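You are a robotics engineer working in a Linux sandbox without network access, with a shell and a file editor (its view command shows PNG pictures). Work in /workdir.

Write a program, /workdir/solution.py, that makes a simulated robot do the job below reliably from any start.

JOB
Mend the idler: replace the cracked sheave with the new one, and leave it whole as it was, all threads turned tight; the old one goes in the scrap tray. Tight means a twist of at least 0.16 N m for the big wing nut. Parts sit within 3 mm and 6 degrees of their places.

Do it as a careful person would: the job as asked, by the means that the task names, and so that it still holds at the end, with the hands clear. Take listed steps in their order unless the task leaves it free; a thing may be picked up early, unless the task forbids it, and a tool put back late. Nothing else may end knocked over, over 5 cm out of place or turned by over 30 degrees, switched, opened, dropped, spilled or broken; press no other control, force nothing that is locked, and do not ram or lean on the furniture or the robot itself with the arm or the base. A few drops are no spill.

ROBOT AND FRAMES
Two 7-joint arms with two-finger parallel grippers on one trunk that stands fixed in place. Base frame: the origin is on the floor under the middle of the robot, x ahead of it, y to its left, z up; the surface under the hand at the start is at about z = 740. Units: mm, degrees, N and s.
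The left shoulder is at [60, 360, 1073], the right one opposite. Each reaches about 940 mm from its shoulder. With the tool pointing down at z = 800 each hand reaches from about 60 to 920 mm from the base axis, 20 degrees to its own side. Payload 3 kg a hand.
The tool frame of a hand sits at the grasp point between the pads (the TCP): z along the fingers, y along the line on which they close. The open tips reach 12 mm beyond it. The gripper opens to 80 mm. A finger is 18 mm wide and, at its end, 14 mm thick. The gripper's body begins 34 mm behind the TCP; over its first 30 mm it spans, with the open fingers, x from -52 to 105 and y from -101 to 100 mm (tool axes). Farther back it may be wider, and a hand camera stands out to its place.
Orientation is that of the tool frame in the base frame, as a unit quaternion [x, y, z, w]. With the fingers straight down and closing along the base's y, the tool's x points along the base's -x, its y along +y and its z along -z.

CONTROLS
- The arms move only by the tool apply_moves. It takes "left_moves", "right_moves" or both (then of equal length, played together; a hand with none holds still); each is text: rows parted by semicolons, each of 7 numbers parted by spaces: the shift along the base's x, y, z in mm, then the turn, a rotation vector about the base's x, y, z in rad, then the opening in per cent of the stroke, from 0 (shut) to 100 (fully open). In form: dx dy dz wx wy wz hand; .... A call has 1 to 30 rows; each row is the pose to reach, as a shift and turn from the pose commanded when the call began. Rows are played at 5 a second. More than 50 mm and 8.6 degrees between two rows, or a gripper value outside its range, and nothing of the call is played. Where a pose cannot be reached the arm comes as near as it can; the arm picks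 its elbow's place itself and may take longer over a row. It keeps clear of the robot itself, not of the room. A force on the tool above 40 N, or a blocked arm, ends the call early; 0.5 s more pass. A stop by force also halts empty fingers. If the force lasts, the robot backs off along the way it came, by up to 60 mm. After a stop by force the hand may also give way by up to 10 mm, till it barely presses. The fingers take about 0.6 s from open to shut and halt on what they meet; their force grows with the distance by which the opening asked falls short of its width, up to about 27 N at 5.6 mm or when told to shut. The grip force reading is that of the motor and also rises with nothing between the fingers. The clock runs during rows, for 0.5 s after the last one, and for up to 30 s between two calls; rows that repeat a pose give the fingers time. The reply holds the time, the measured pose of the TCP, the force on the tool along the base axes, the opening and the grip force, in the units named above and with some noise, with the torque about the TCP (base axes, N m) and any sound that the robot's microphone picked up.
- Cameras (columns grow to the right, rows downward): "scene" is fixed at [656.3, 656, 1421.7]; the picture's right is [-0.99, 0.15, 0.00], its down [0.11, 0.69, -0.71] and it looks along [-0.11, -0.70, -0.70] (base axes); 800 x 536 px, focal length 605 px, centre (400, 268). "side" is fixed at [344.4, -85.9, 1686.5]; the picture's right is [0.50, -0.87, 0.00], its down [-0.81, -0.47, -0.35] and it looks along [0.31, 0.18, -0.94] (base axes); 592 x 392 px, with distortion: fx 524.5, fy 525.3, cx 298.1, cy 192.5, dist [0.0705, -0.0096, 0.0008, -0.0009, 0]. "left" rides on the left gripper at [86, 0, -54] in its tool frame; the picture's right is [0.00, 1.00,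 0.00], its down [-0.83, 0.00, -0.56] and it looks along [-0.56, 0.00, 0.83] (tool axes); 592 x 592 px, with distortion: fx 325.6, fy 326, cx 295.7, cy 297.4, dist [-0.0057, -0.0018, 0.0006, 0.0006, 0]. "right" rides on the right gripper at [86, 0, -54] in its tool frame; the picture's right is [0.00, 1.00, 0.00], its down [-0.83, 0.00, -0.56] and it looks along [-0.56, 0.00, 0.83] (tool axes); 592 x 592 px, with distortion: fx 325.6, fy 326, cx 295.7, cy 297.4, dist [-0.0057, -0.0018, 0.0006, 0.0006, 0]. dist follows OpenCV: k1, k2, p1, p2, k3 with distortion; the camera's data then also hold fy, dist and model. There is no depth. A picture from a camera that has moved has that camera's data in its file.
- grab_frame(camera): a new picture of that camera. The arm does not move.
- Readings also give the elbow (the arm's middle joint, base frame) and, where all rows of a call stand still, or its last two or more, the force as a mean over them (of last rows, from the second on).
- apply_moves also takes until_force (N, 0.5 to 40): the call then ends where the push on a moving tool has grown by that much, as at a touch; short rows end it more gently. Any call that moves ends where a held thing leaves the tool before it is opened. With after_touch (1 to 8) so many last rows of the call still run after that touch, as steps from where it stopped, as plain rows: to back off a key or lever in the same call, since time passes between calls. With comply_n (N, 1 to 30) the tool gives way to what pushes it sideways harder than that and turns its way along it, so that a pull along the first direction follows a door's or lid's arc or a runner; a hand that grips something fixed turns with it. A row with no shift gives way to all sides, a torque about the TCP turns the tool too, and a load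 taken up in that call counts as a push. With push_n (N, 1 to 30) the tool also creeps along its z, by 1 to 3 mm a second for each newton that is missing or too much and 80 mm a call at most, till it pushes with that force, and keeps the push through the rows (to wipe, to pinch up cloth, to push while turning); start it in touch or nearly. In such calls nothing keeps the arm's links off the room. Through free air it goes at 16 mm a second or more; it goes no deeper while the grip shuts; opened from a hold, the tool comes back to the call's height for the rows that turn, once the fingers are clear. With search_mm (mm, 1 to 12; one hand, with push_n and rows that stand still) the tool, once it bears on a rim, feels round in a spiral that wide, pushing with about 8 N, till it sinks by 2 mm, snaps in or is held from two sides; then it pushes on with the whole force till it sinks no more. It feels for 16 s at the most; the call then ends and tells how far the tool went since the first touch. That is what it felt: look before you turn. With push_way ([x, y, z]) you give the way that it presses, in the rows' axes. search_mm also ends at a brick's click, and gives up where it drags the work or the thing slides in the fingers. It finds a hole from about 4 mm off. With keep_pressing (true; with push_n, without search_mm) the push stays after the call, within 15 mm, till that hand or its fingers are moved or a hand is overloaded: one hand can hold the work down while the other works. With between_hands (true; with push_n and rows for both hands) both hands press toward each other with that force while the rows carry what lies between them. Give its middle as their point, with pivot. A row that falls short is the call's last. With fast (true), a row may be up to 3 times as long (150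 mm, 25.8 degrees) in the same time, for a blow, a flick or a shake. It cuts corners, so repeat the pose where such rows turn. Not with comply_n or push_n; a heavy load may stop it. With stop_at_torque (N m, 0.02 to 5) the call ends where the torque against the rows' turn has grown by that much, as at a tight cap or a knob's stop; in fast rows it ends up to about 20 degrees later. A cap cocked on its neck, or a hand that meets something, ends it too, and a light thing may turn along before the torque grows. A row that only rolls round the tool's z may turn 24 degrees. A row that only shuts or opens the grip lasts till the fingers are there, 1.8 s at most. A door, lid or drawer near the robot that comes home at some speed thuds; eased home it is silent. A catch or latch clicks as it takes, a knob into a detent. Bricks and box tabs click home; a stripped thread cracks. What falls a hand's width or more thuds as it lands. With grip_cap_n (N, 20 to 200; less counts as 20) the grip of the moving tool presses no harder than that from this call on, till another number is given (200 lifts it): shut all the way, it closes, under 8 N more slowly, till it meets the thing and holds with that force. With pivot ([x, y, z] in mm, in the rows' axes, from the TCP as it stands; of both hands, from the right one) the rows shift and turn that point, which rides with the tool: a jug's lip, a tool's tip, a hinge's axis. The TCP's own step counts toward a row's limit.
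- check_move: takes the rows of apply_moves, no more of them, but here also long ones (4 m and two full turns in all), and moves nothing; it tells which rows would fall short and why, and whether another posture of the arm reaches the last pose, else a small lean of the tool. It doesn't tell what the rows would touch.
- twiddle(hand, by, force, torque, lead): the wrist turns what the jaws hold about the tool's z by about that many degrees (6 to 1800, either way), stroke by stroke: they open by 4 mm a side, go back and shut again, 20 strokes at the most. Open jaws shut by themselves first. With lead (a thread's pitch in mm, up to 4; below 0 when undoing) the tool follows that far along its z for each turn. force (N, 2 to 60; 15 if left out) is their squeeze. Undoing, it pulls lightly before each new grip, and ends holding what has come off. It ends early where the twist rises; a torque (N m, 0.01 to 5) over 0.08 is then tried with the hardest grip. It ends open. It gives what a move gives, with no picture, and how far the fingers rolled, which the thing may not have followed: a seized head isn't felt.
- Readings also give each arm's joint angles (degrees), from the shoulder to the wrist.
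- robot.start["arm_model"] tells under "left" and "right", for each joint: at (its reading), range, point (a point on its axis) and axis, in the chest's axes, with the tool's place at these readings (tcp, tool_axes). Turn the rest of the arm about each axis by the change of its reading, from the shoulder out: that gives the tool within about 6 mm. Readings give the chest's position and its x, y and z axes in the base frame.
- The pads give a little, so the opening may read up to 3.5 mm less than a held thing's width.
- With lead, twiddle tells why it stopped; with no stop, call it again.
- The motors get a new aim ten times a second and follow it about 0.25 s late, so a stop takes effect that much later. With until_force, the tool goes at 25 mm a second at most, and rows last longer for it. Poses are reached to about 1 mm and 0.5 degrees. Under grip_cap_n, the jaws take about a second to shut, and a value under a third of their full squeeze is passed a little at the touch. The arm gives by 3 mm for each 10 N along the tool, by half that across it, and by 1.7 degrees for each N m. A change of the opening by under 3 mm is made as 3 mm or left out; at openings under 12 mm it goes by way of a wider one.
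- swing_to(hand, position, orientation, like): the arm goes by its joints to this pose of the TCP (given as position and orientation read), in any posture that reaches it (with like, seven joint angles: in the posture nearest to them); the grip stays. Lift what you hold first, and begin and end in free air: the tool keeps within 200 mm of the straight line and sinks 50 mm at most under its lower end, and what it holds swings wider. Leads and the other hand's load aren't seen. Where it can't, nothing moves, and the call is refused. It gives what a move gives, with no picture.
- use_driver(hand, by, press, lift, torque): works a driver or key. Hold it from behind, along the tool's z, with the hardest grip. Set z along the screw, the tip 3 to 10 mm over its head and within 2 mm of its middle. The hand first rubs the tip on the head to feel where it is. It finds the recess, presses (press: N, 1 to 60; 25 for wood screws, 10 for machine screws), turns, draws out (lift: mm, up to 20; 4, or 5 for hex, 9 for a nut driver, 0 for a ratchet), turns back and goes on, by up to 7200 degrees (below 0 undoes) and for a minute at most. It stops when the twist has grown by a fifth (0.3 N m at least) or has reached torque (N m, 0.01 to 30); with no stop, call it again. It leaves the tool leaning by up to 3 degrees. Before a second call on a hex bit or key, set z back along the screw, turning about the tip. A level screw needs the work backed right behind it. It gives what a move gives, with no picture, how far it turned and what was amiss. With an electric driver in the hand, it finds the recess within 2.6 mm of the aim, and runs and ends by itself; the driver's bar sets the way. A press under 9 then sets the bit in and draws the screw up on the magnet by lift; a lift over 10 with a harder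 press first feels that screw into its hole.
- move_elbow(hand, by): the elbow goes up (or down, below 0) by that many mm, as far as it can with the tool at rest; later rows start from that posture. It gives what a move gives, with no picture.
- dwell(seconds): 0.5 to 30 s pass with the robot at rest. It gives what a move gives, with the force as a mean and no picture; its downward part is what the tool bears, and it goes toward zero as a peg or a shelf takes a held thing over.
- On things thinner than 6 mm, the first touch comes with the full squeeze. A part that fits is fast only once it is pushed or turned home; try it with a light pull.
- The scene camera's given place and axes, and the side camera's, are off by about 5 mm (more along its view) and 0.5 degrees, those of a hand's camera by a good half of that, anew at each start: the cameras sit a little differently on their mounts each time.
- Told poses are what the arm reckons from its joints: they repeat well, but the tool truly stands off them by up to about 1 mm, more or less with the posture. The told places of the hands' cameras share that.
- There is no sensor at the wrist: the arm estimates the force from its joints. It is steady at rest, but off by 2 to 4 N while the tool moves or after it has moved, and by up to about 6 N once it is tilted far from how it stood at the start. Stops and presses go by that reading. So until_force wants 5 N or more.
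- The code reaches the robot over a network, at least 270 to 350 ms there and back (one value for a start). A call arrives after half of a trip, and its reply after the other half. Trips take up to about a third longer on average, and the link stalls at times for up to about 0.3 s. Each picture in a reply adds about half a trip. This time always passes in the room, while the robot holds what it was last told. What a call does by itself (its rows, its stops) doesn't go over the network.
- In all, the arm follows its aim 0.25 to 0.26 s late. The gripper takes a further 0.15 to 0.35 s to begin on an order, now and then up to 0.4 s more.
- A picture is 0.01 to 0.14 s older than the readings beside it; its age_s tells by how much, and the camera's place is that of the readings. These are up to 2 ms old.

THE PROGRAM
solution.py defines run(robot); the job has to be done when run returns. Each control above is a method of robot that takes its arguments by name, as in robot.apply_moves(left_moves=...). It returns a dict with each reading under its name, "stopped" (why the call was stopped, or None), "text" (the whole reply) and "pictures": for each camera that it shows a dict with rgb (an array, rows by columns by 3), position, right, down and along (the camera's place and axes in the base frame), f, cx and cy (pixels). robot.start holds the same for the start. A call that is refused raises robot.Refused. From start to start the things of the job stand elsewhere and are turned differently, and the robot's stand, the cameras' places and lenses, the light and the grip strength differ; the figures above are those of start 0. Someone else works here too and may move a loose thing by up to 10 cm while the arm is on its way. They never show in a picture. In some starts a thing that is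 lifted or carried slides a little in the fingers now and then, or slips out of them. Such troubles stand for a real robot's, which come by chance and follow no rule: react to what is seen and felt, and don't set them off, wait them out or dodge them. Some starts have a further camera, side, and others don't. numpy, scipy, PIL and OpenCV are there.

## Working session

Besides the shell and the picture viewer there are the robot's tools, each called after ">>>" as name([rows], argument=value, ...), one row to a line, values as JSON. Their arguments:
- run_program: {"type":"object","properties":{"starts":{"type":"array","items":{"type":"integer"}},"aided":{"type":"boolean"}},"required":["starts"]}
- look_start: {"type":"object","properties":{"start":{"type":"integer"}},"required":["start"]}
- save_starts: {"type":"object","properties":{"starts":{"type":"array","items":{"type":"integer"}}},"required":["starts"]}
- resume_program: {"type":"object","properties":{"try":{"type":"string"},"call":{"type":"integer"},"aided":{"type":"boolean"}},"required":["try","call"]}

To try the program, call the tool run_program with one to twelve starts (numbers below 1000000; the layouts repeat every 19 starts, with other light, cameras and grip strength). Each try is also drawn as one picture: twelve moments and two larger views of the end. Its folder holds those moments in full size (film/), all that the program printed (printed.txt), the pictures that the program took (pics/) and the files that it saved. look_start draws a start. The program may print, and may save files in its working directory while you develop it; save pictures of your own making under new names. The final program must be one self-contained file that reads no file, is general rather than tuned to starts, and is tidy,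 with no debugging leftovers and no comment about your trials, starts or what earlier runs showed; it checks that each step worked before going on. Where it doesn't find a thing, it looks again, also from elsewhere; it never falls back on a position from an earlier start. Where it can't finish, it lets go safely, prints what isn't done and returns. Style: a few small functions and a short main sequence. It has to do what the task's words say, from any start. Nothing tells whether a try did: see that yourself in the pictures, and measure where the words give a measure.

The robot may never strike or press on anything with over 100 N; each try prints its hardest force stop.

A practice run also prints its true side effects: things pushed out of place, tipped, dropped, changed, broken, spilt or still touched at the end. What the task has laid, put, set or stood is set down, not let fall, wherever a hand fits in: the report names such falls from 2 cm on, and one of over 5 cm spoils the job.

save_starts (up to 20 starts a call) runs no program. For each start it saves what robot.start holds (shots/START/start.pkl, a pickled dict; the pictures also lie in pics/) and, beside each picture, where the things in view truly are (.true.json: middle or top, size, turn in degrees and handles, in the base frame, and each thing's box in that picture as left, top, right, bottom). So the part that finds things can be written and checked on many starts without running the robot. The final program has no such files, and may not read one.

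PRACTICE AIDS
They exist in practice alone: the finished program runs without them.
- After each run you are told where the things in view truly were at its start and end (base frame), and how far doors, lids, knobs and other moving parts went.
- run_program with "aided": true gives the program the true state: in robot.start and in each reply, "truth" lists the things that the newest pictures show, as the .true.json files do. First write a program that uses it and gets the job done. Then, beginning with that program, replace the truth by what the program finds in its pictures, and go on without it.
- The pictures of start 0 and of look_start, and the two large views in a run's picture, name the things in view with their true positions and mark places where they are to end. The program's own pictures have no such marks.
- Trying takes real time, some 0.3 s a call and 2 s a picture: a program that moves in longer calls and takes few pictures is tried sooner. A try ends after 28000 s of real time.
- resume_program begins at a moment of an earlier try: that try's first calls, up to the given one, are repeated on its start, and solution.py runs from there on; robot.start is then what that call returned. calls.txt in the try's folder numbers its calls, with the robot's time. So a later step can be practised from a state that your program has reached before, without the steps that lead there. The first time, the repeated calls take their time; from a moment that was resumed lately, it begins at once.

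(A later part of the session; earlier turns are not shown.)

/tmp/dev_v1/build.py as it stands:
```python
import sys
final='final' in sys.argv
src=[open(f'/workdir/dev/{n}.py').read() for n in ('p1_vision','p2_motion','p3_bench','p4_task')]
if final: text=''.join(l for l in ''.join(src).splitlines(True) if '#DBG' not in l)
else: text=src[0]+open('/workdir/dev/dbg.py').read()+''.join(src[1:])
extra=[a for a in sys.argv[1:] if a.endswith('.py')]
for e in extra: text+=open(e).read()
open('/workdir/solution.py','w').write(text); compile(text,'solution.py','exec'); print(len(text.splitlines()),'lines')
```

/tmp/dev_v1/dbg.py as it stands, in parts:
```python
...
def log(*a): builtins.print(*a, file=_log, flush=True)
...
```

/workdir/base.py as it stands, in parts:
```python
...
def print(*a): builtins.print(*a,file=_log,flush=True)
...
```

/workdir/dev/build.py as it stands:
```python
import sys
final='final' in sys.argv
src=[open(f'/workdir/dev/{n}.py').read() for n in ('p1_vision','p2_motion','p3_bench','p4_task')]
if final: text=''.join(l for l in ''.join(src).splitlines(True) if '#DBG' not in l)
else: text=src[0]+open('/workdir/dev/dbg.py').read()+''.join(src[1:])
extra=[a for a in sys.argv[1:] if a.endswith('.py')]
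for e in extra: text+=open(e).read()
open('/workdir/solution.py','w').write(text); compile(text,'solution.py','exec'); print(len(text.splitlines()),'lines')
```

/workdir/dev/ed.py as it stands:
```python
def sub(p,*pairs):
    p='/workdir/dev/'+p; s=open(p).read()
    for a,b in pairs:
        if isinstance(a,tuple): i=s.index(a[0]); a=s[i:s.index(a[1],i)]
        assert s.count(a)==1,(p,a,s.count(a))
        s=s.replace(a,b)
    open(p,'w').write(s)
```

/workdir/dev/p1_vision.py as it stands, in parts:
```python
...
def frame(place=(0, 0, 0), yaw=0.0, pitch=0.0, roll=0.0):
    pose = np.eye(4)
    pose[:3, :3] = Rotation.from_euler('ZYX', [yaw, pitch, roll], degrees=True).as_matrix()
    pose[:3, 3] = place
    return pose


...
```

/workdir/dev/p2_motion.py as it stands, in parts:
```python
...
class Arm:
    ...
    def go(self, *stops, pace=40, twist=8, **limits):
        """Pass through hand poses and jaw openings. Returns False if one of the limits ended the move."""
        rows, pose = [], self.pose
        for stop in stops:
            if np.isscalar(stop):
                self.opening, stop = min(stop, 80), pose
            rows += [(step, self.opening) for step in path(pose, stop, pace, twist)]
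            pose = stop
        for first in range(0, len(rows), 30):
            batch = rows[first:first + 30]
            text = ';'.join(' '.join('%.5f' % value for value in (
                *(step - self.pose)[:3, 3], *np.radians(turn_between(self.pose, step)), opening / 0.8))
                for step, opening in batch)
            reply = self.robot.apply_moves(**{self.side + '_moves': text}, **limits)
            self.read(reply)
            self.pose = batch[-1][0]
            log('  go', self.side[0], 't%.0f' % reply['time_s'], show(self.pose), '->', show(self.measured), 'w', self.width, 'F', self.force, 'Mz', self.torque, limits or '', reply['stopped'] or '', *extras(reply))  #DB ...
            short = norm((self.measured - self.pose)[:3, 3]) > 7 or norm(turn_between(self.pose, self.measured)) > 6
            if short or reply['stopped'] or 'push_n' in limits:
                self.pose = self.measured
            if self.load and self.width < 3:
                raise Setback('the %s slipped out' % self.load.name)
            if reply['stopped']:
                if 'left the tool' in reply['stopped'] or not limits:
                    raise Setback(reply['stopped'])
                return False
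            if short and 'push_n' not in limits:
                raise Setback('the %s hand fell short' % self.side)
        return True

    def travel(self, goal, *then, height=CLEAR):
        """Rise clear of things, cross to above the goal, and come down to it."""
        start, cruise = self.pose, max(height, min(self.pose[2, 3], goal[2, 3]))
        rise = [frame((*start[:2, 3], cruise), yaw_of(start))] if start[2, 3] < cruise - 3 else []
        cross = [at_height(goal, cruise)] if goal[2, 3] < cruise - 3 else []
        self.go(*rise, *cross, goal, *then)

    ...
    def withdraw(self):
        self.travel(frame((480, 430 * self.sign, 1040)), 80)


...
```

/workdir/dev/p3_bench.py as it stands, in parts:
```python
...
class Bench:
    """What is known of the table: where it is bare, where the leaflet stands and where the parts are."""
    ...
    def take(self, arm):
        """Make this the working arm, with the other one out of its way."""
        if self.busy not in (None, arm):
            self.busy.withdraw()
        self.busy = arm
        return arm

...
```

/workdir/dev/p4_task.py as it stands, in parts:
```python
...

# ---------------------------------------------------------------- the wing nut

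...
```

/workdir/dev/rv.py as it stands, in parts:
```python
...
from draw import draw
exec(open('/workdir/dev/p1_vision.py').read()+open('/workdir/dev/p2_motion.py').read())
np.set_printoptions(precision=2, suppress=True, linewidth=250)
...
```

```bash
cd /workdir; for k in 1 2 3 4; do echo; echo "## $k"; grep 'STATE\|TUMBLE\|SETBACK\|^set down' runs/021_start$k/log.txt | sed 's/ err.*ttilt / true /; s/TUMBLE.*/\nTUMBLE/; s/STATE wing nut//; s/set down wing nut.* y\(.*\) t.*intrusion/down y\1/; s/SETBACK the//; s/wing nut//' | tr '\n' '|' | sed 's/||/\n/g'; done
```

```text
## 1
down y-0.0 -6.5| tilt 0 true 0
TUMBLE| tilt 123 true 122|down y150.0 -2.2| tilt 96 true 90|down y150.0 -5.2| tilt 84 true 90|down y-110.0 -2.5| tilt 90 true 90|down y150.0 -4.9| tilt 0 true 0
TUMBLE| tilt 90 true 90|down y-150.0 -5.0| tilt 0 true 0
TUMBLE| tilt 0 true 0
TUMBLE| tilt 89 true 90|down y-110.0 -2.8| tilt 91 true 90|down y-150.0 -5.0| tilt 0 true 0
TUMBLE| tilt 123 true 122|down y150.0 -1.7| tilt 123 true 122|down y150.0 -3.9| tilt 96 true 90|down y150.0 -5.2| tilt 88 true 90|down y-110.0 -2.8| tilt 91 true 90|down y150.0 -5.0| tilt 0 true 0|  is not where it was| tilt 0 true 0
TUMBLE| tilt 0 true 0| right hand fell short|down y0.0 -6.5| tilt 0 true 0
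TUMBLE| tilt 123 true 122|down y150.0 -1.7| tilt 123 true 122|down y150.0 -0.6| tilt 123 true 122|down y150.0 -2.0| tilt 123 true 122|down y150.0 -0.6| tilt 123 true 122|down y150.0 -2.1| tilt 97 true 90|down y150.0 -5.5| tilt 84 true 90|down y-150.0 -2.6| tilt 98 true 90|down y150.0 -5.7| tilt 86 true 90|down y150.0 -4.6| tilt 0 true 0
TUMBLE|
## 2
down y-0.0 -6.5| tilt 0 true 0
TUMBLE| tilt 122 true 122|down y-150.0 -2.6| tilt 122 true 122|down y-150.0 -4.1| tilt 99 true 90|down y-150.0 -5.8|SETBACK stopped in row 23 (left hand): the held thing left the tool; the commanded pose is now the measured one| tilt 56 true 122| left hand fell short| tilt 56 true 122|  is not where it was| tilt 56 true 122|  had to be drawn clear first| tilt 56 true 122|  had to be drawn clear first| tilt 52 true 122|  had to be drawn clear first| tilt 122 true 122|down y150.0 -1.9| tilt 57 true 90|  had to be drawn clear first| tilt 88 true 90|SETBACK stopped in row 5 (right hand): the held thing left the tool; the commanded pose is now the measured one| tilt 0 true 0| left hand fell short|down y-0.0 -6.5| tilt 0 true 0
TUMBLE| tilt 123 true 122|down y-150.0 -0.8| tilt 122 true 122|down y-150.0 -4.5| tilt 98 true 90|down y-150.0 -5.6| tilt 86 true 90|down y150.0 -2.7| tilt 99 true 90|down y-150.0 -6.0| tilt 85 true 90|down y150.0 -3.2| tilt 99 true 90|down y-150.0 -5.9| tilt 86 true 90|down y150.0 -2.7| tilt 99 true 90|down y-150.0 -6.0| tilt 85 true 90|down y150.0 -2.7|  slipped out| tilt 56 true 90| left hand fell short| tilt 55 true 90|  is not where it was| tilt 6 true 90
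TUMBLE| tilt 119 true 122|down y-150.0 -1.9| tilt 122 true 122|down y-150.0 -2.1| tilt 98 true 90|SETBACK stopped in row 6 (left hand): the held thing left the tool; the commanded pose is now the measured one| tilt 91 true 90|down y-150.0 -2.8| tilt 105 true 90|  is not where it was| tilt 97 true 90|down y-150.0 -5.4| tilt 86 true 90|down y150.0 -2.7| tilt 100 true 90|down y-150.0 -6.2| tilt 83 true 90|down y150.0 -2.5| tilt 99 true 90|down y-150.0 -6.0| tilt 86 true 90|down y150.0 -2.7|  slipped out| tilt 52 true 90| left hand fell short| tilt 56 true 90|  had to be drawn clear first| tilt 60 true 90|SETBACK stopped in row 5 (left hand): the force on the tool passed its limit at 40 N (the readings are from after the stop); the commanded pose is now the measured one| tilt 89 true 90|down y150.0 -2.7| tilt 97 true 90|down y-150.0 -5.3| tilt 85 true 90|down y150.0 -2.6| tilt 92 true 90|down y-150.0 -5.1|  slipped out| tilt 89 true 90|down y-150.0 -4.8| tilt 0 true 0
TUMBLE| tilt 121 true 122|down y-150.0 -0.8| tilt 122 true 122|down y-130.0 -0.8| tilt 123 true 122|down y-150.0 -1.9| tilt 121 true 122|down y-150.0 -2.4| tilt 97 true 90|down y-150.0 -5.4|  slipped out| tilt 79 true 90|  is not where it was| tilt 95 true 90|down y150.0 -5.1| tilt 0 true 0|  slipped out| tilt 4 true 180|  slipped out| tilt 0 true 0
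TUMBLE| tilt 86 true 90|SETBACK stopped in row 6 (right hand): the held thing left the tool; the commanded pose is now the measured one| tilt 89 true 90|down y150.0 -4.8| tilt 0 true 0
TUMBLE| tilt 0 true 0|  slipped out| tilt 0 true 0
TUMBLE| tilt 79 true 90|down y-150.0 -2.1| tilt 97 true 90|down y150.0 -5.4| tilt 83 true 90|down y-150.0 -2.4| tilt 98 true 90|down y150.0 -5.6|  slipped out| tilt 116 true 122|down y-150.0 -0.5| tilt 85 true 90|down y-150.0 -2.6|SETBACK stopped in row 16 (left hand): the held thing left the tool; the commanded pose is now the measured one| tilt 98 true 90|  had to be drawn clear first| tilt 90 true 90|down y-150.0 -4.9| tilt 0 true 0|  slipped out| tilt 0 true 0| right hand fell short|down y-0.0 -6.5| tilt 0 true 0
TUMBLE|
## 3
down y-0.0 -6.5| tilt 0 true 0
TUMBLE| tilt 0 true 0
TUMBLE| tilt 0 true 0| left hand fell short|down y-0.0 -6.5| tilt 0 true 0
TUMBLE| tilt 88 true 90|down y150.0 -4.7| tilt 0 true 0
TUMBLE| tilt 0 true 0
TUMBLE| tilt 0 true 0
TUMBLE| tilt 88 true 90|down y-70.0 -2.8| tilt 91 true 90|down y-130.0 -2.7| tilt 97 true 90|down y150.0 -6.4| tilt 85 true 90|down y-130.0 -2.7| tilt 97 true 90|down y150.0 -5.3| tilt 83 true 90|down y-130.0 -2.4| tilt 96 true 90|down y150.0 -6.3| tilt 86 true 90|down y-130.0 -2.7| tilt 96 true 90|down y150.0 -5.3| tilt 85 true 90|down y-130.0 -2.7| tilt 97 true 90|down y-70.0 -5.4| right hand fell short|down y-70.0 -5.4|down y-70.0 -5.4|down y-70.0 -5.4| tilt 0 true 0
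TUMBLE| tilt 87 true 90|down y-70.0 -2.8| right hand fell short|down y-70.0 -2.7|down y-70.0 -2.7|down y-70.0 -2.7| tilt 89 true 90|down y150.0 -4.8| tilt 0 true 0| right hand fell short|down y-0.0 -6.5| tilt 0 true 0| left hand fell short|down y-0.0 -6.5| tilt 0 true 0
TUMBLE|
## 4
down y-0.0 -6.5| tilt 0 true 0
TUMBLE| tilt 118 true 122|down y150.0 -2.6| tilt 91 true 90|down y150.0 -4.4| tilt 0 true 0
TUMBLE| tilt 97 true 90|down y-150.0 -6.8| tilt 86 true 90|down y-110.0 -4.0| tilt 104 true 90|  is not where it was| tilt 89 true 90|down y-130.0 -4.9| tilt 0 true 0|SETBACK stopped in row 2 (left hand): the arm was blocked; the commanded pose is now the measured one|down y0.0 -6.5|SETBACK stopped in row 10 (left hand): the arm was blocked; the commanded pose is now the measured one|SETBACK stopped in row 3 (left hand): the arm was blocked; the commanded pose is now the measured one|SETBACK stopped in row 2 (left hand): the arm was blocked; the commanded pose is now the measured one|SETBACK stopped in row 2 (left hand): the force on the tool passed its limit at 40 N (the readings are from after the stop); the commanded pose is now the measured one|SETBACK stopped in row 2 (left hand): the arm was blocked (forearm on something outside); the commanded pose is now the measured one|SETBACK stopped in row 3 (left hand): the arm was blocked (forearm on something outside); the commanded pose is now the measured one|SETBACK stopped in row 3 (left hand): the arm was blocked; the commanded pose is now the measured one|SETBACK stopped in row 3 (left hand): the arm was blocked; the commanded pose is now the measured one|SETBACK stopped in row 3 (left hand): the arm was blocked; the commanded pose is now the measured one|SETBACK stopped in row 2 (left hand): the arm was blocked; the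 commanded pose is now the measured one| tilt 0 true 0
TUMBLE| tilt 69 true 90|  is not where it was| tilt 88 true 90|down y-150.0 -4.4| tilt 98 true 90|down y150.0 -5.6| tilt 84 true 90|down y150.0 -2.6| tilt 98 true 90|down y150.0 -5.6| tilt 89 true 90|down y150.0 -2.6| tilt 98 true 90|down y150.0 -6.5| tilt 85 true 90|down y150.0 -2.6| tilt 99 true 90|down y150.0 -5.8| tilt 87 true 90|down y-70.0 -2.8| tilt 92 true 90|down y150.0 -5.1| right hand fell short|down y150.0 -5.0|down y150.0 -5.1|down y150.0 -5.0| tilt 88 true 90|down y150.0 -4.6| tilt 0 true 0
TUMBLE| tilt 82 true 90|down y-150.0 -4.4| tilt 0 true 0
TUMBLE|SETBACK stopped in row 12 (left hand): the arm was blocked (forearm on something outside); the commanded pose is now the measured one|SETBACK stopped in row 3 (left hand): the arm was blocked; the commanded pose is now the measured one|SETBACK stopped in row 2 (left hand): the arm was blocked; the commanded pose is now the measured one| tilt 77 true 90|  is not where it was| tilt 88 true 90|down y-70.0 -3.0| tilt 93 true 90|down y-110.0 -2.8| tilt 90 true 90|down y-150.0 -5.0| tilt 0 true 0
TUMBLE| tilt 0 true 0
TUMBLE| tilt 85 true 90|down y150.0 -4.4|  slipped out| tilt 93 true 90|  had to be drawn clear first| tilt 115 true 122|  had to be drawn clear first| tilt 122 true 122|SETBACK stopped in row 6 (left hand): the held thing left the tool; the commanded pose is now the measured one| tilt 88 true 90|down y-110.0 -2.7| tilt 91 true 90|  slipped out| tilt 123 true 122|down y150.0 -0.8| tilt 123 true 122|down y150.0 -0.6| tilt 123 true 122|down y-110.0 -4.6| tilt 91 true 90|down y-130.0 -5.0| tilt 0 true 0
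TUMBLE|
```

```bash
cd /workdir; grep -B6 -m1 'SETBACK stopped in row 2 (left hand): the arm was blocked' runs/021_start4/log.txt | cut -c1-150; ls runs/021_start4; head -c 600 runs/021_start4/calls.txt; echo; grep -h -B2 'SETBACK the .* fell short' runs/021_start[134]/log.txt | grep '  go' | cut -c1-125 | head -30
```

```text
  go l t429 [567.4 17.5 778.5 y-2.2 t-0.0,-0.0] -> [568.2 17.1 779.3 y-2.2 t0.1,-0.2] w 35.3 F [-0.1, 0.3, -0.2] Mz 0.09  
  go l t431 [567.4 17.5 754.5 y-2.2 t-0.0,-0.0] -> [567.9 16.9 754.6 y-2.2 t0.1,-0.2] w 35.3 F [0.4, 0.5, 0.4] Mz 0.13 {'until_force': 8} 
  go l t432 [567.4 17.5 754.5 y-2.2 t-0.0,-0.0] -> [567.8 17.0 754.3 y-2.2 t0.1,-0.2] w 16.8 F [0.4, 0.5, 0.5] Mz 0.13  
  go l t434 [567.4 17.5 862.0 y-2.2 t-0.0,-0.0] -> [567.6 17.6 862.8 y-2.2 t0.1,-0.3] w 16.8 F [0.4, 1.0, -1.0] Mz -0.1  
  go l t441 [596.0 330.0 870.0 y-150.0 t-45.3,6.2] -> [596.2 329.8 870.4 y-149.6 t-45.5,6.3] w 16.8 F [-0.3, 0.3, -1.5] Mz 0.11  
  go l t443 [596.0 330.0 812.0 y-150.0 t-45.3,6.2] -> [596.4 330.0 838.4 y-149.7 t-45.4,6.0] w 16.8 F [-0.5, 1.1, -0.1] Mz 0.05  stopped in row 2 (lef
SETBACK stopped in row 2 (left hand): the arm was blocked; the commanded pose is now the measured one
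calls.txt
film
film.png
log.txt
pics
printed.txt
shots.pkl
solution.py
1 1.3 s apply_moves
2 1.6 s grab_frame
3 4.2 s apply_moves
4 6.0 s apply_moves
5 6.4 s grab_frame
6 9.0 s apply_moves
7 12.0 s apply_moves
8 12.4 s grab_frame
9 14.6 s apply_moves
10 14.9 s grab_frame
11 18.5 s apply_moves
12 18.8 s grab_frame
13 22.1 s apply_moves
14 24.4 s apply_moves
15 24.7 s grab_frame
16 28.0 s apply_moves
17 28.4 s grab_frame
18 30.0 s apply_moves
19 30.4 s grab_frame
20 36.5 s apply_moves
21 40.4 s apply_moves
22 40.7 s grab_frame
23 45.6 s apply_moves
24 46.0 s grab_frame
25 50.4 s apply_moves
26 50.7 s grab_frame
27 53.5 s apply_moves
28 53.9 s grab_frame
29 58.5 s a
  go r t785 [581.4 -38.3 862.0 y-7.7 t0.0,-0.0] -> [582.5 -39.3 862.5 y-7.9 t0.1,-0.4] w 17.1 F [1.0, -0.2, -0.5] Mz -0.23   
  go r t789 [584.0 156.0 870.0 y112.7 t6.7,49.5] -> [583.0 72.2 867.0 y62.1 t20.8,25.1] w 17.1 F [-0.3, -0.5, -0.6] Mz -0.17 
  go l t297 [572.0 108.7 862.0 y-22.7 t-0.0,-0.0] -> [571.6 109.2 862.2 y-22.7 t-0.0,-0.1] w 16.9 F [-0.2, 0.4, -1.1] Mz 0.22
  go l t301 [574.0 -86.0 870.0 y-121.0 t0.8,-49.3] -> [573.2 -78.9 870.6 y-117.5 t2.5,-48.1] w 16.9 F [1.4, 0.5, -0.8] Mz 0.2
  go r t841 [575.4 69.7 780.2 y-70.0 t-2.8,7.6] -> [575.9 31.4 863.1 y-39.0 t-9.3,4.6] w 43.1 F [1.7, -0.4, -0.4] Mz -0.08   
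  go r t908 [577.7 63.2 778.7 y-70.0 t-6.7,18.7] -> [573.2 -2.5 862.7 y-34.9 t-15.8,11.1] w 43.1 F [1.6, -1.4, 0.0] Mz 0.13  
  go r t966 [564.4 -93.6 862.0 y22.0 t-0.0,-0.0] -> [564.4 -93.0 862.2 y22.4 t-0.2,0.3] w 16.9 F [2.0, -0.2, -1.0] Mz -0.3   
  go r t969 [576.0 68.0 870.0 y-16.3 t35.5,18.5] -> [571.1 -10.8 866.0 y1.4 t16.3,13.8] w 16.9 F [0.6, -1.1, -0.7] Mz 0.1   s
  go l t1004 [582.2 44.6 862.0 y-0.7 t-0.0,-0.0] -> [581.2 45.9 862.1 y-0.6 t-0.1,0.1] w 16.9 F [-0.5, 1.0, -1.0] Mz 0.3   st
  go l t1008 [574.0 -86.0 870.0 y-112.2 t26.9,-29.3] -> [575.0 -61.6 868.6 y-90.3 t28.9,-20.6] w 16.9 F [0.2, 0.3, -1.4] Mz 0
  go r t830 [577.3 -434.4 782.9 y150.0 t-37.8,20.7] -> [577.3 -431.8 862.1 y149.7 t-37.5,21.0] w 43.2 F [0.0, 1.6, 0.3] Mz -0
```

View /workdir/runs/021_start4/film.png

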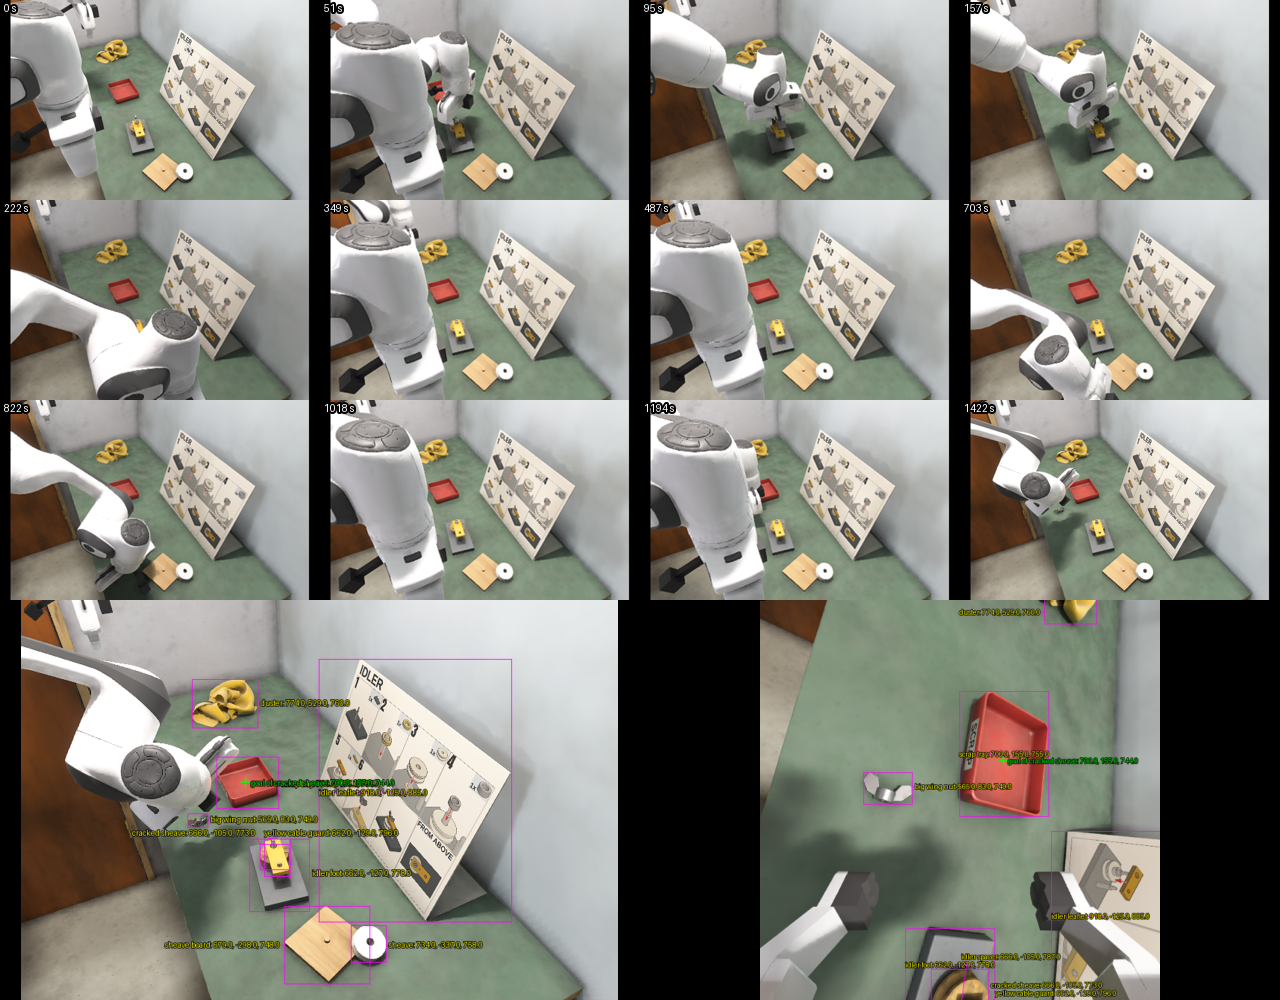

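```bash
cd /workdir; export PYTHONPATH=$PYTHONPATH:/workdir/dev; grep -h -B1 'SETBACK the .* fell short' runs/021_start[1234]/log.txt | grep '  go' | sed 's/->.*Mz//' | cut -c1-260; python3 - <<'EOF'
from ed import sub
sub('p2_motion.py',("'w', self.width, 'F', self.force,","'w', self.width, 'E', np.int32(reply[self.side + '_elbow']), 'F', self.force,"))
import pickle
s=pickle.load(open('/workdir/shots/0/start.pkl','rb')); print(s['arm_model']['left'])
EOF
cat > dev/x4.py <<'EOF'

def run(robot):
    bench=Bench(robot)
    for arm in bench.arms: arm.withdraw()
    arm=bench.take(bench.arms[1])
    def st(tag):
        r=robot.dwell(seconds=0.5); log(tag,np.int32(r['right_elbow']),np.int32(r['right_joint angles']))
    for x,y in ((580,-330),(580,-100),(580,80)):
        for yaw,pitch in ((0,0),(150,0),(-80,0),(0,0),(-70,45),(-30,45),(0,0),(110,45),(150,45),(0,0),(110,-20),(-70,-20),(0,0)):
            try:
                arm.travel(frame((x,y,880),yaw,pitch),height=800); st('%d %d y%d p%d'%(x,y,yaw,pitch))
            except Setback as e: log(x,y,yaw,pitch,e)
EOF
python3 dev/build.py dev/x4.py
```

```text
  go r t789 [584.0 156.0 870.0 y112.7 t6.7,49.5]  -0.17   stops so far: 1, the hardest at 40 N
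  go l t360 [846.2 142.4 804.6 y-1.6 t0.0,0.0]  0.02   stops so far: 1, the hardest at 40 N
  go l t734 [598.0 -80.0 870.0 y-120.6 t4.4,-46.8]  0.14   stops so far: 1, the hardest at 40 N
  go l t1148 [850.3 141.1 801.2 y-1.7 t0.0,0.0]  0.03   stops so far: 1, the hardest at 40 N
  go l t1687 [848.3 141.9 797.3 y-0.6 t0.0,0.0]  0.14   stops so far: 1, the hardest at 40 N
  go r t2775 [598.0 48.0 870.0 y102.0 t26.9,30.1]  -0.15   stops so far: 2, the hardest at 40 N
  go l t301 [574.0 -86.0 870.0 y-121.0 t0.8,-49.3]  0.25  
  go r t841 [575.4 69.7 780.2 y-70.0 t-2.8,7.6]  -0.08   stops so far: 2, the hardest at 40 N
  go r t908 [577.7 63.2 778.7 y-70.0 t-6.7,18.7]  0.13   stops so far: 2, the hardest at 40 N
  go r t969 [576.0 68.0 870.0 y-16.3 t35.5,18.5]  0.1   stops so far: 2, the hardest at 40 N
  go l t1008 [574.0 -86.0 870.0 y-112.2 t26.9,-29.3]  0.29   stops so far: 2, the hardest at 40 N
  go r t830 [577.3 -434.4 782.9 y150.0 t-37.8,20.7]  -0.11   hardest press of base, trunk or arm so far: 112 N stops so far: 11, the hardest at 40 N
{'at': [7.21, -5.08, 4.32, 122.1, 0.42, 62.99, 11.36], 'range': [[-164.0, 164.0], [-99.0, 99.0], [-164.0, 164.0], [6.0, 174.0], [-164.0, 164.0], [-33.0, 179.0], [-209.0, 119.0]], 'point': [[60.0, 360.0, 0.0], [60.0, 360.0, 0.0], [32.2, 363.5, 314.8], [112.7, 347.1, 322.0], [484.8, 271.9, 221.0], [484.8, 271.9, 221.0], [571.0, 254.7, 113.9]], 'axis': [[0.0, 0.0, -1.0], [0.1256, 0.9921, 0.0], [0.0879, -0.0111, -0.9961], [0.1997, 0.9798, 0.0067], [-0.8734, 0.1749, 0.4545], [0.1964, 0.9805, 0.0001], [0.0005, -0.0002, 1.0]], 'slides': [False, False, False, False, False, False, False], 'tcp': [571.0, 254.7, 13.9], 'tool_axes': [[-1.0, -0.0007, 0.0005], [-0.0007, 1.0, 0.0002], [-0.0005, 0.0002, -1.0]]}
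1121 lines
```

>>> run_program(starts=[1], aided=true)

```text
start 1: the program ran to its end; ended at 198 s after 80 calls; force stops 0; side effects: none; picture: runs/022_start1/film.png
truly, at the start (base frame, mm): idler foot middle [735.0, 60.0, 778.0], turned -25.0 degrees; sheave middle [741.0, -119.0, 759.0], turned -25.0 degrees; idler spacer middle [715.0, 69.0, 787.0], turned -25.0 degrees; yellow cable guard middle [738.0, 58.0, 796.0], turned -25.0 degrees; big wing nut middle [715.0, 69.0, 811.0], turned -25.0 degrees; cracked sheave middle [715.0, 69.0, 773.0], turned -25.0 degrees; scrap tray top [700.0, 305.0, 744.0], turned -90.0 degrees; scrap tray middle [700.0, 305.0, 755.0], turned -90.0 degrees; sheave board middle [777.0, -108.0, 748.0], turned -93.0 degrees; idler leaflet middle [926.0, 211.0, 885.0], turned -89.0 degrees
truly, at the end (base frame, mm): idler foot middle [735.0, 60.0, 778.0], turned -25.0 degrees; sheave middle [741.0, -119.0, 759.0], turned -25.0 degrees; idler spacer middle [715.0, 69.0, 787.0], turned -25.0 degrees; yellow cable guard middle [738.0, 58.0, 796.0], turned -25.0 degrees; big wing nut middle [715.0, 69.0, 811.0], turned -25.0 degrees; cracked sheave middle [715.0, 69.0, 773.0], turned -25.0 degrees; scrap tray top [700.0, 305.0, 744.0], turned -90.0 degrees; scrap tray middle [700.0, 305.0, 755.0], turned -90.0 degrees; sheave board middle [777.0, -108.0, 748.0], turned -93.0 degrees; idler leaflet middle [926.0, 211.0, 885.0], turned -89.0 degrees
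```

```bash
cd /workdir; grep -v '^  go' runs/022_start1/log.txt | cut -c1-150
```

```text
580 -330 y0 p0 [ 211 -344 1362] [  9  13  -5 133   2  33   1]
580 -330 y150 p0 [ 213 -370 1361] [ -11   13   14  133   -6   33 -142]
580 -330 y-80 p0 [ 211 -331 1361] [ 18  13 -14 133   6  33  79]
580 -330 y0 p0 [ 212 -346 1361] [  7  13  -3 133   1  33   2]
580 -330 y-70 p45 [ 265 -378 1325] [ -2  24  -6 116  43  71  33]
580 -330 y-30 p45 [ 307 -367 1287] [ 0 34 -3 98 19 89 17]
580 -330 y0 p0 [ 211 -346 1362] [  7  13  -4 133   2  33   1]
580 -330 y110 p45 [ 220 -313 1353] [ 18  16  -5 131 -65  49 -43]
580 -330 y150 p45 [ 202 -338 1366] [  13   11   -9  138 -111   23  -39]
580 -330 y0 p0 [ 212 -350 1361] [  4  13  -1 133   0  33   3]
580 -330 y110 p-20 [ 226 -393 1351] [ -20   17   19  127   18   45 -125]
580 -330 y-70 p-20 [ 183 -194 1325] [ 74  30 -64 136  16  27  69]
580 -330 y0 p0 [ 209 -298 1356] [ 40  16 -36 132  17  34  -8]
580 -100 y0 p0 [ 205 -224 1332] [ 54  24 -28 120  17  39  14]
580 -100 y150 p0 [ 228 -268 1338] [  29   21   -3  120    1   37 -124]
580 -100 y-80 p0 [ 187 -189 1321] [ 68  28 -43 119  29  42  86]
580 -100 y0 p0 [ 204 -222 1332] [ 55  24 -29 120  18  40  14]
580 -100 y-70 p45 [ 253 -256 1315] [ 36  28 -23 114  64  65  42]
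580 -100 y-30 p45 [ 297 -243 1264] [ 32  40 -19  92  41  89  27]
580 -100 y0 p0 [ 205 -225 1332] [ 54  24 -27 120  17  39  15]
580 -100 y110 p45 [ 204 -175 1301] [ 60  32 -25 110 -34  60 -49]
580 -100 y150 p45 [ 187 -212 1335] [ 61  23 -30 126 -69  30 -53]
580 -100 y0 p0 [ 208 -232 1333] [ 50  23 -24 120  15  39  16]
580 -100 y110 p-20 [ 241 -292 1336] [  19   21    4  120   29   40 -110]
580 -100 y-70 p-20 [ 128 -100 1258] [ 91  48 -64 116  30  48  82]
580 -100 y0 p0 [ 185 -187 1320] [ 69  29 -44 119  30  43   6]
580 80 y0 p0 [ 192 -127 1260] [ 71  42 -37  94  30  53  22]
580 80 y150 p0 [ 236 -178 1279] [  49   36  -10   95    8   48 -114]
580 80 y-80 p0 [ 170 -102 1240] [ 79  49 -49  93  42  58  96]
580 80 y0 p0 [ 193 -128 1260] [ 70  42 -36  94  30  53  22]
580 80 y-70 p45 [ 240 -172 1270] [ 54  39 -27  99  75  63  54]
580 80 y-30 p45 [ 297 -172 1196] [ 44  54 -23  69  54  92  41]
580 80 y0 p0 [ 191 -126 1259] [ 71  42 -37  94  30  53  22]
580 80 y110 p45 [ 200  -89 1192] [ 70  55 -30  72 -14  79 -57]
580 80 y150 p45 [ 162 -116 1264] [ 77  41 -34 102 -36  39 -70]
580 80 y0 p0 [ 193 -127 1261] [ 70  42 -36  94  30  53  23]
580 80 y110 p-20 [ 246 -198 1287] [ 43  34  -6 100  33  44 -96]
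580 80 y-70 p-20 [ 139  -64 1184] [ 88  62 -61  85  35  67  95]
580 80 y0 p0 [ 179 -112 1250] [ 76  46 -44  94  37  55  19]
```

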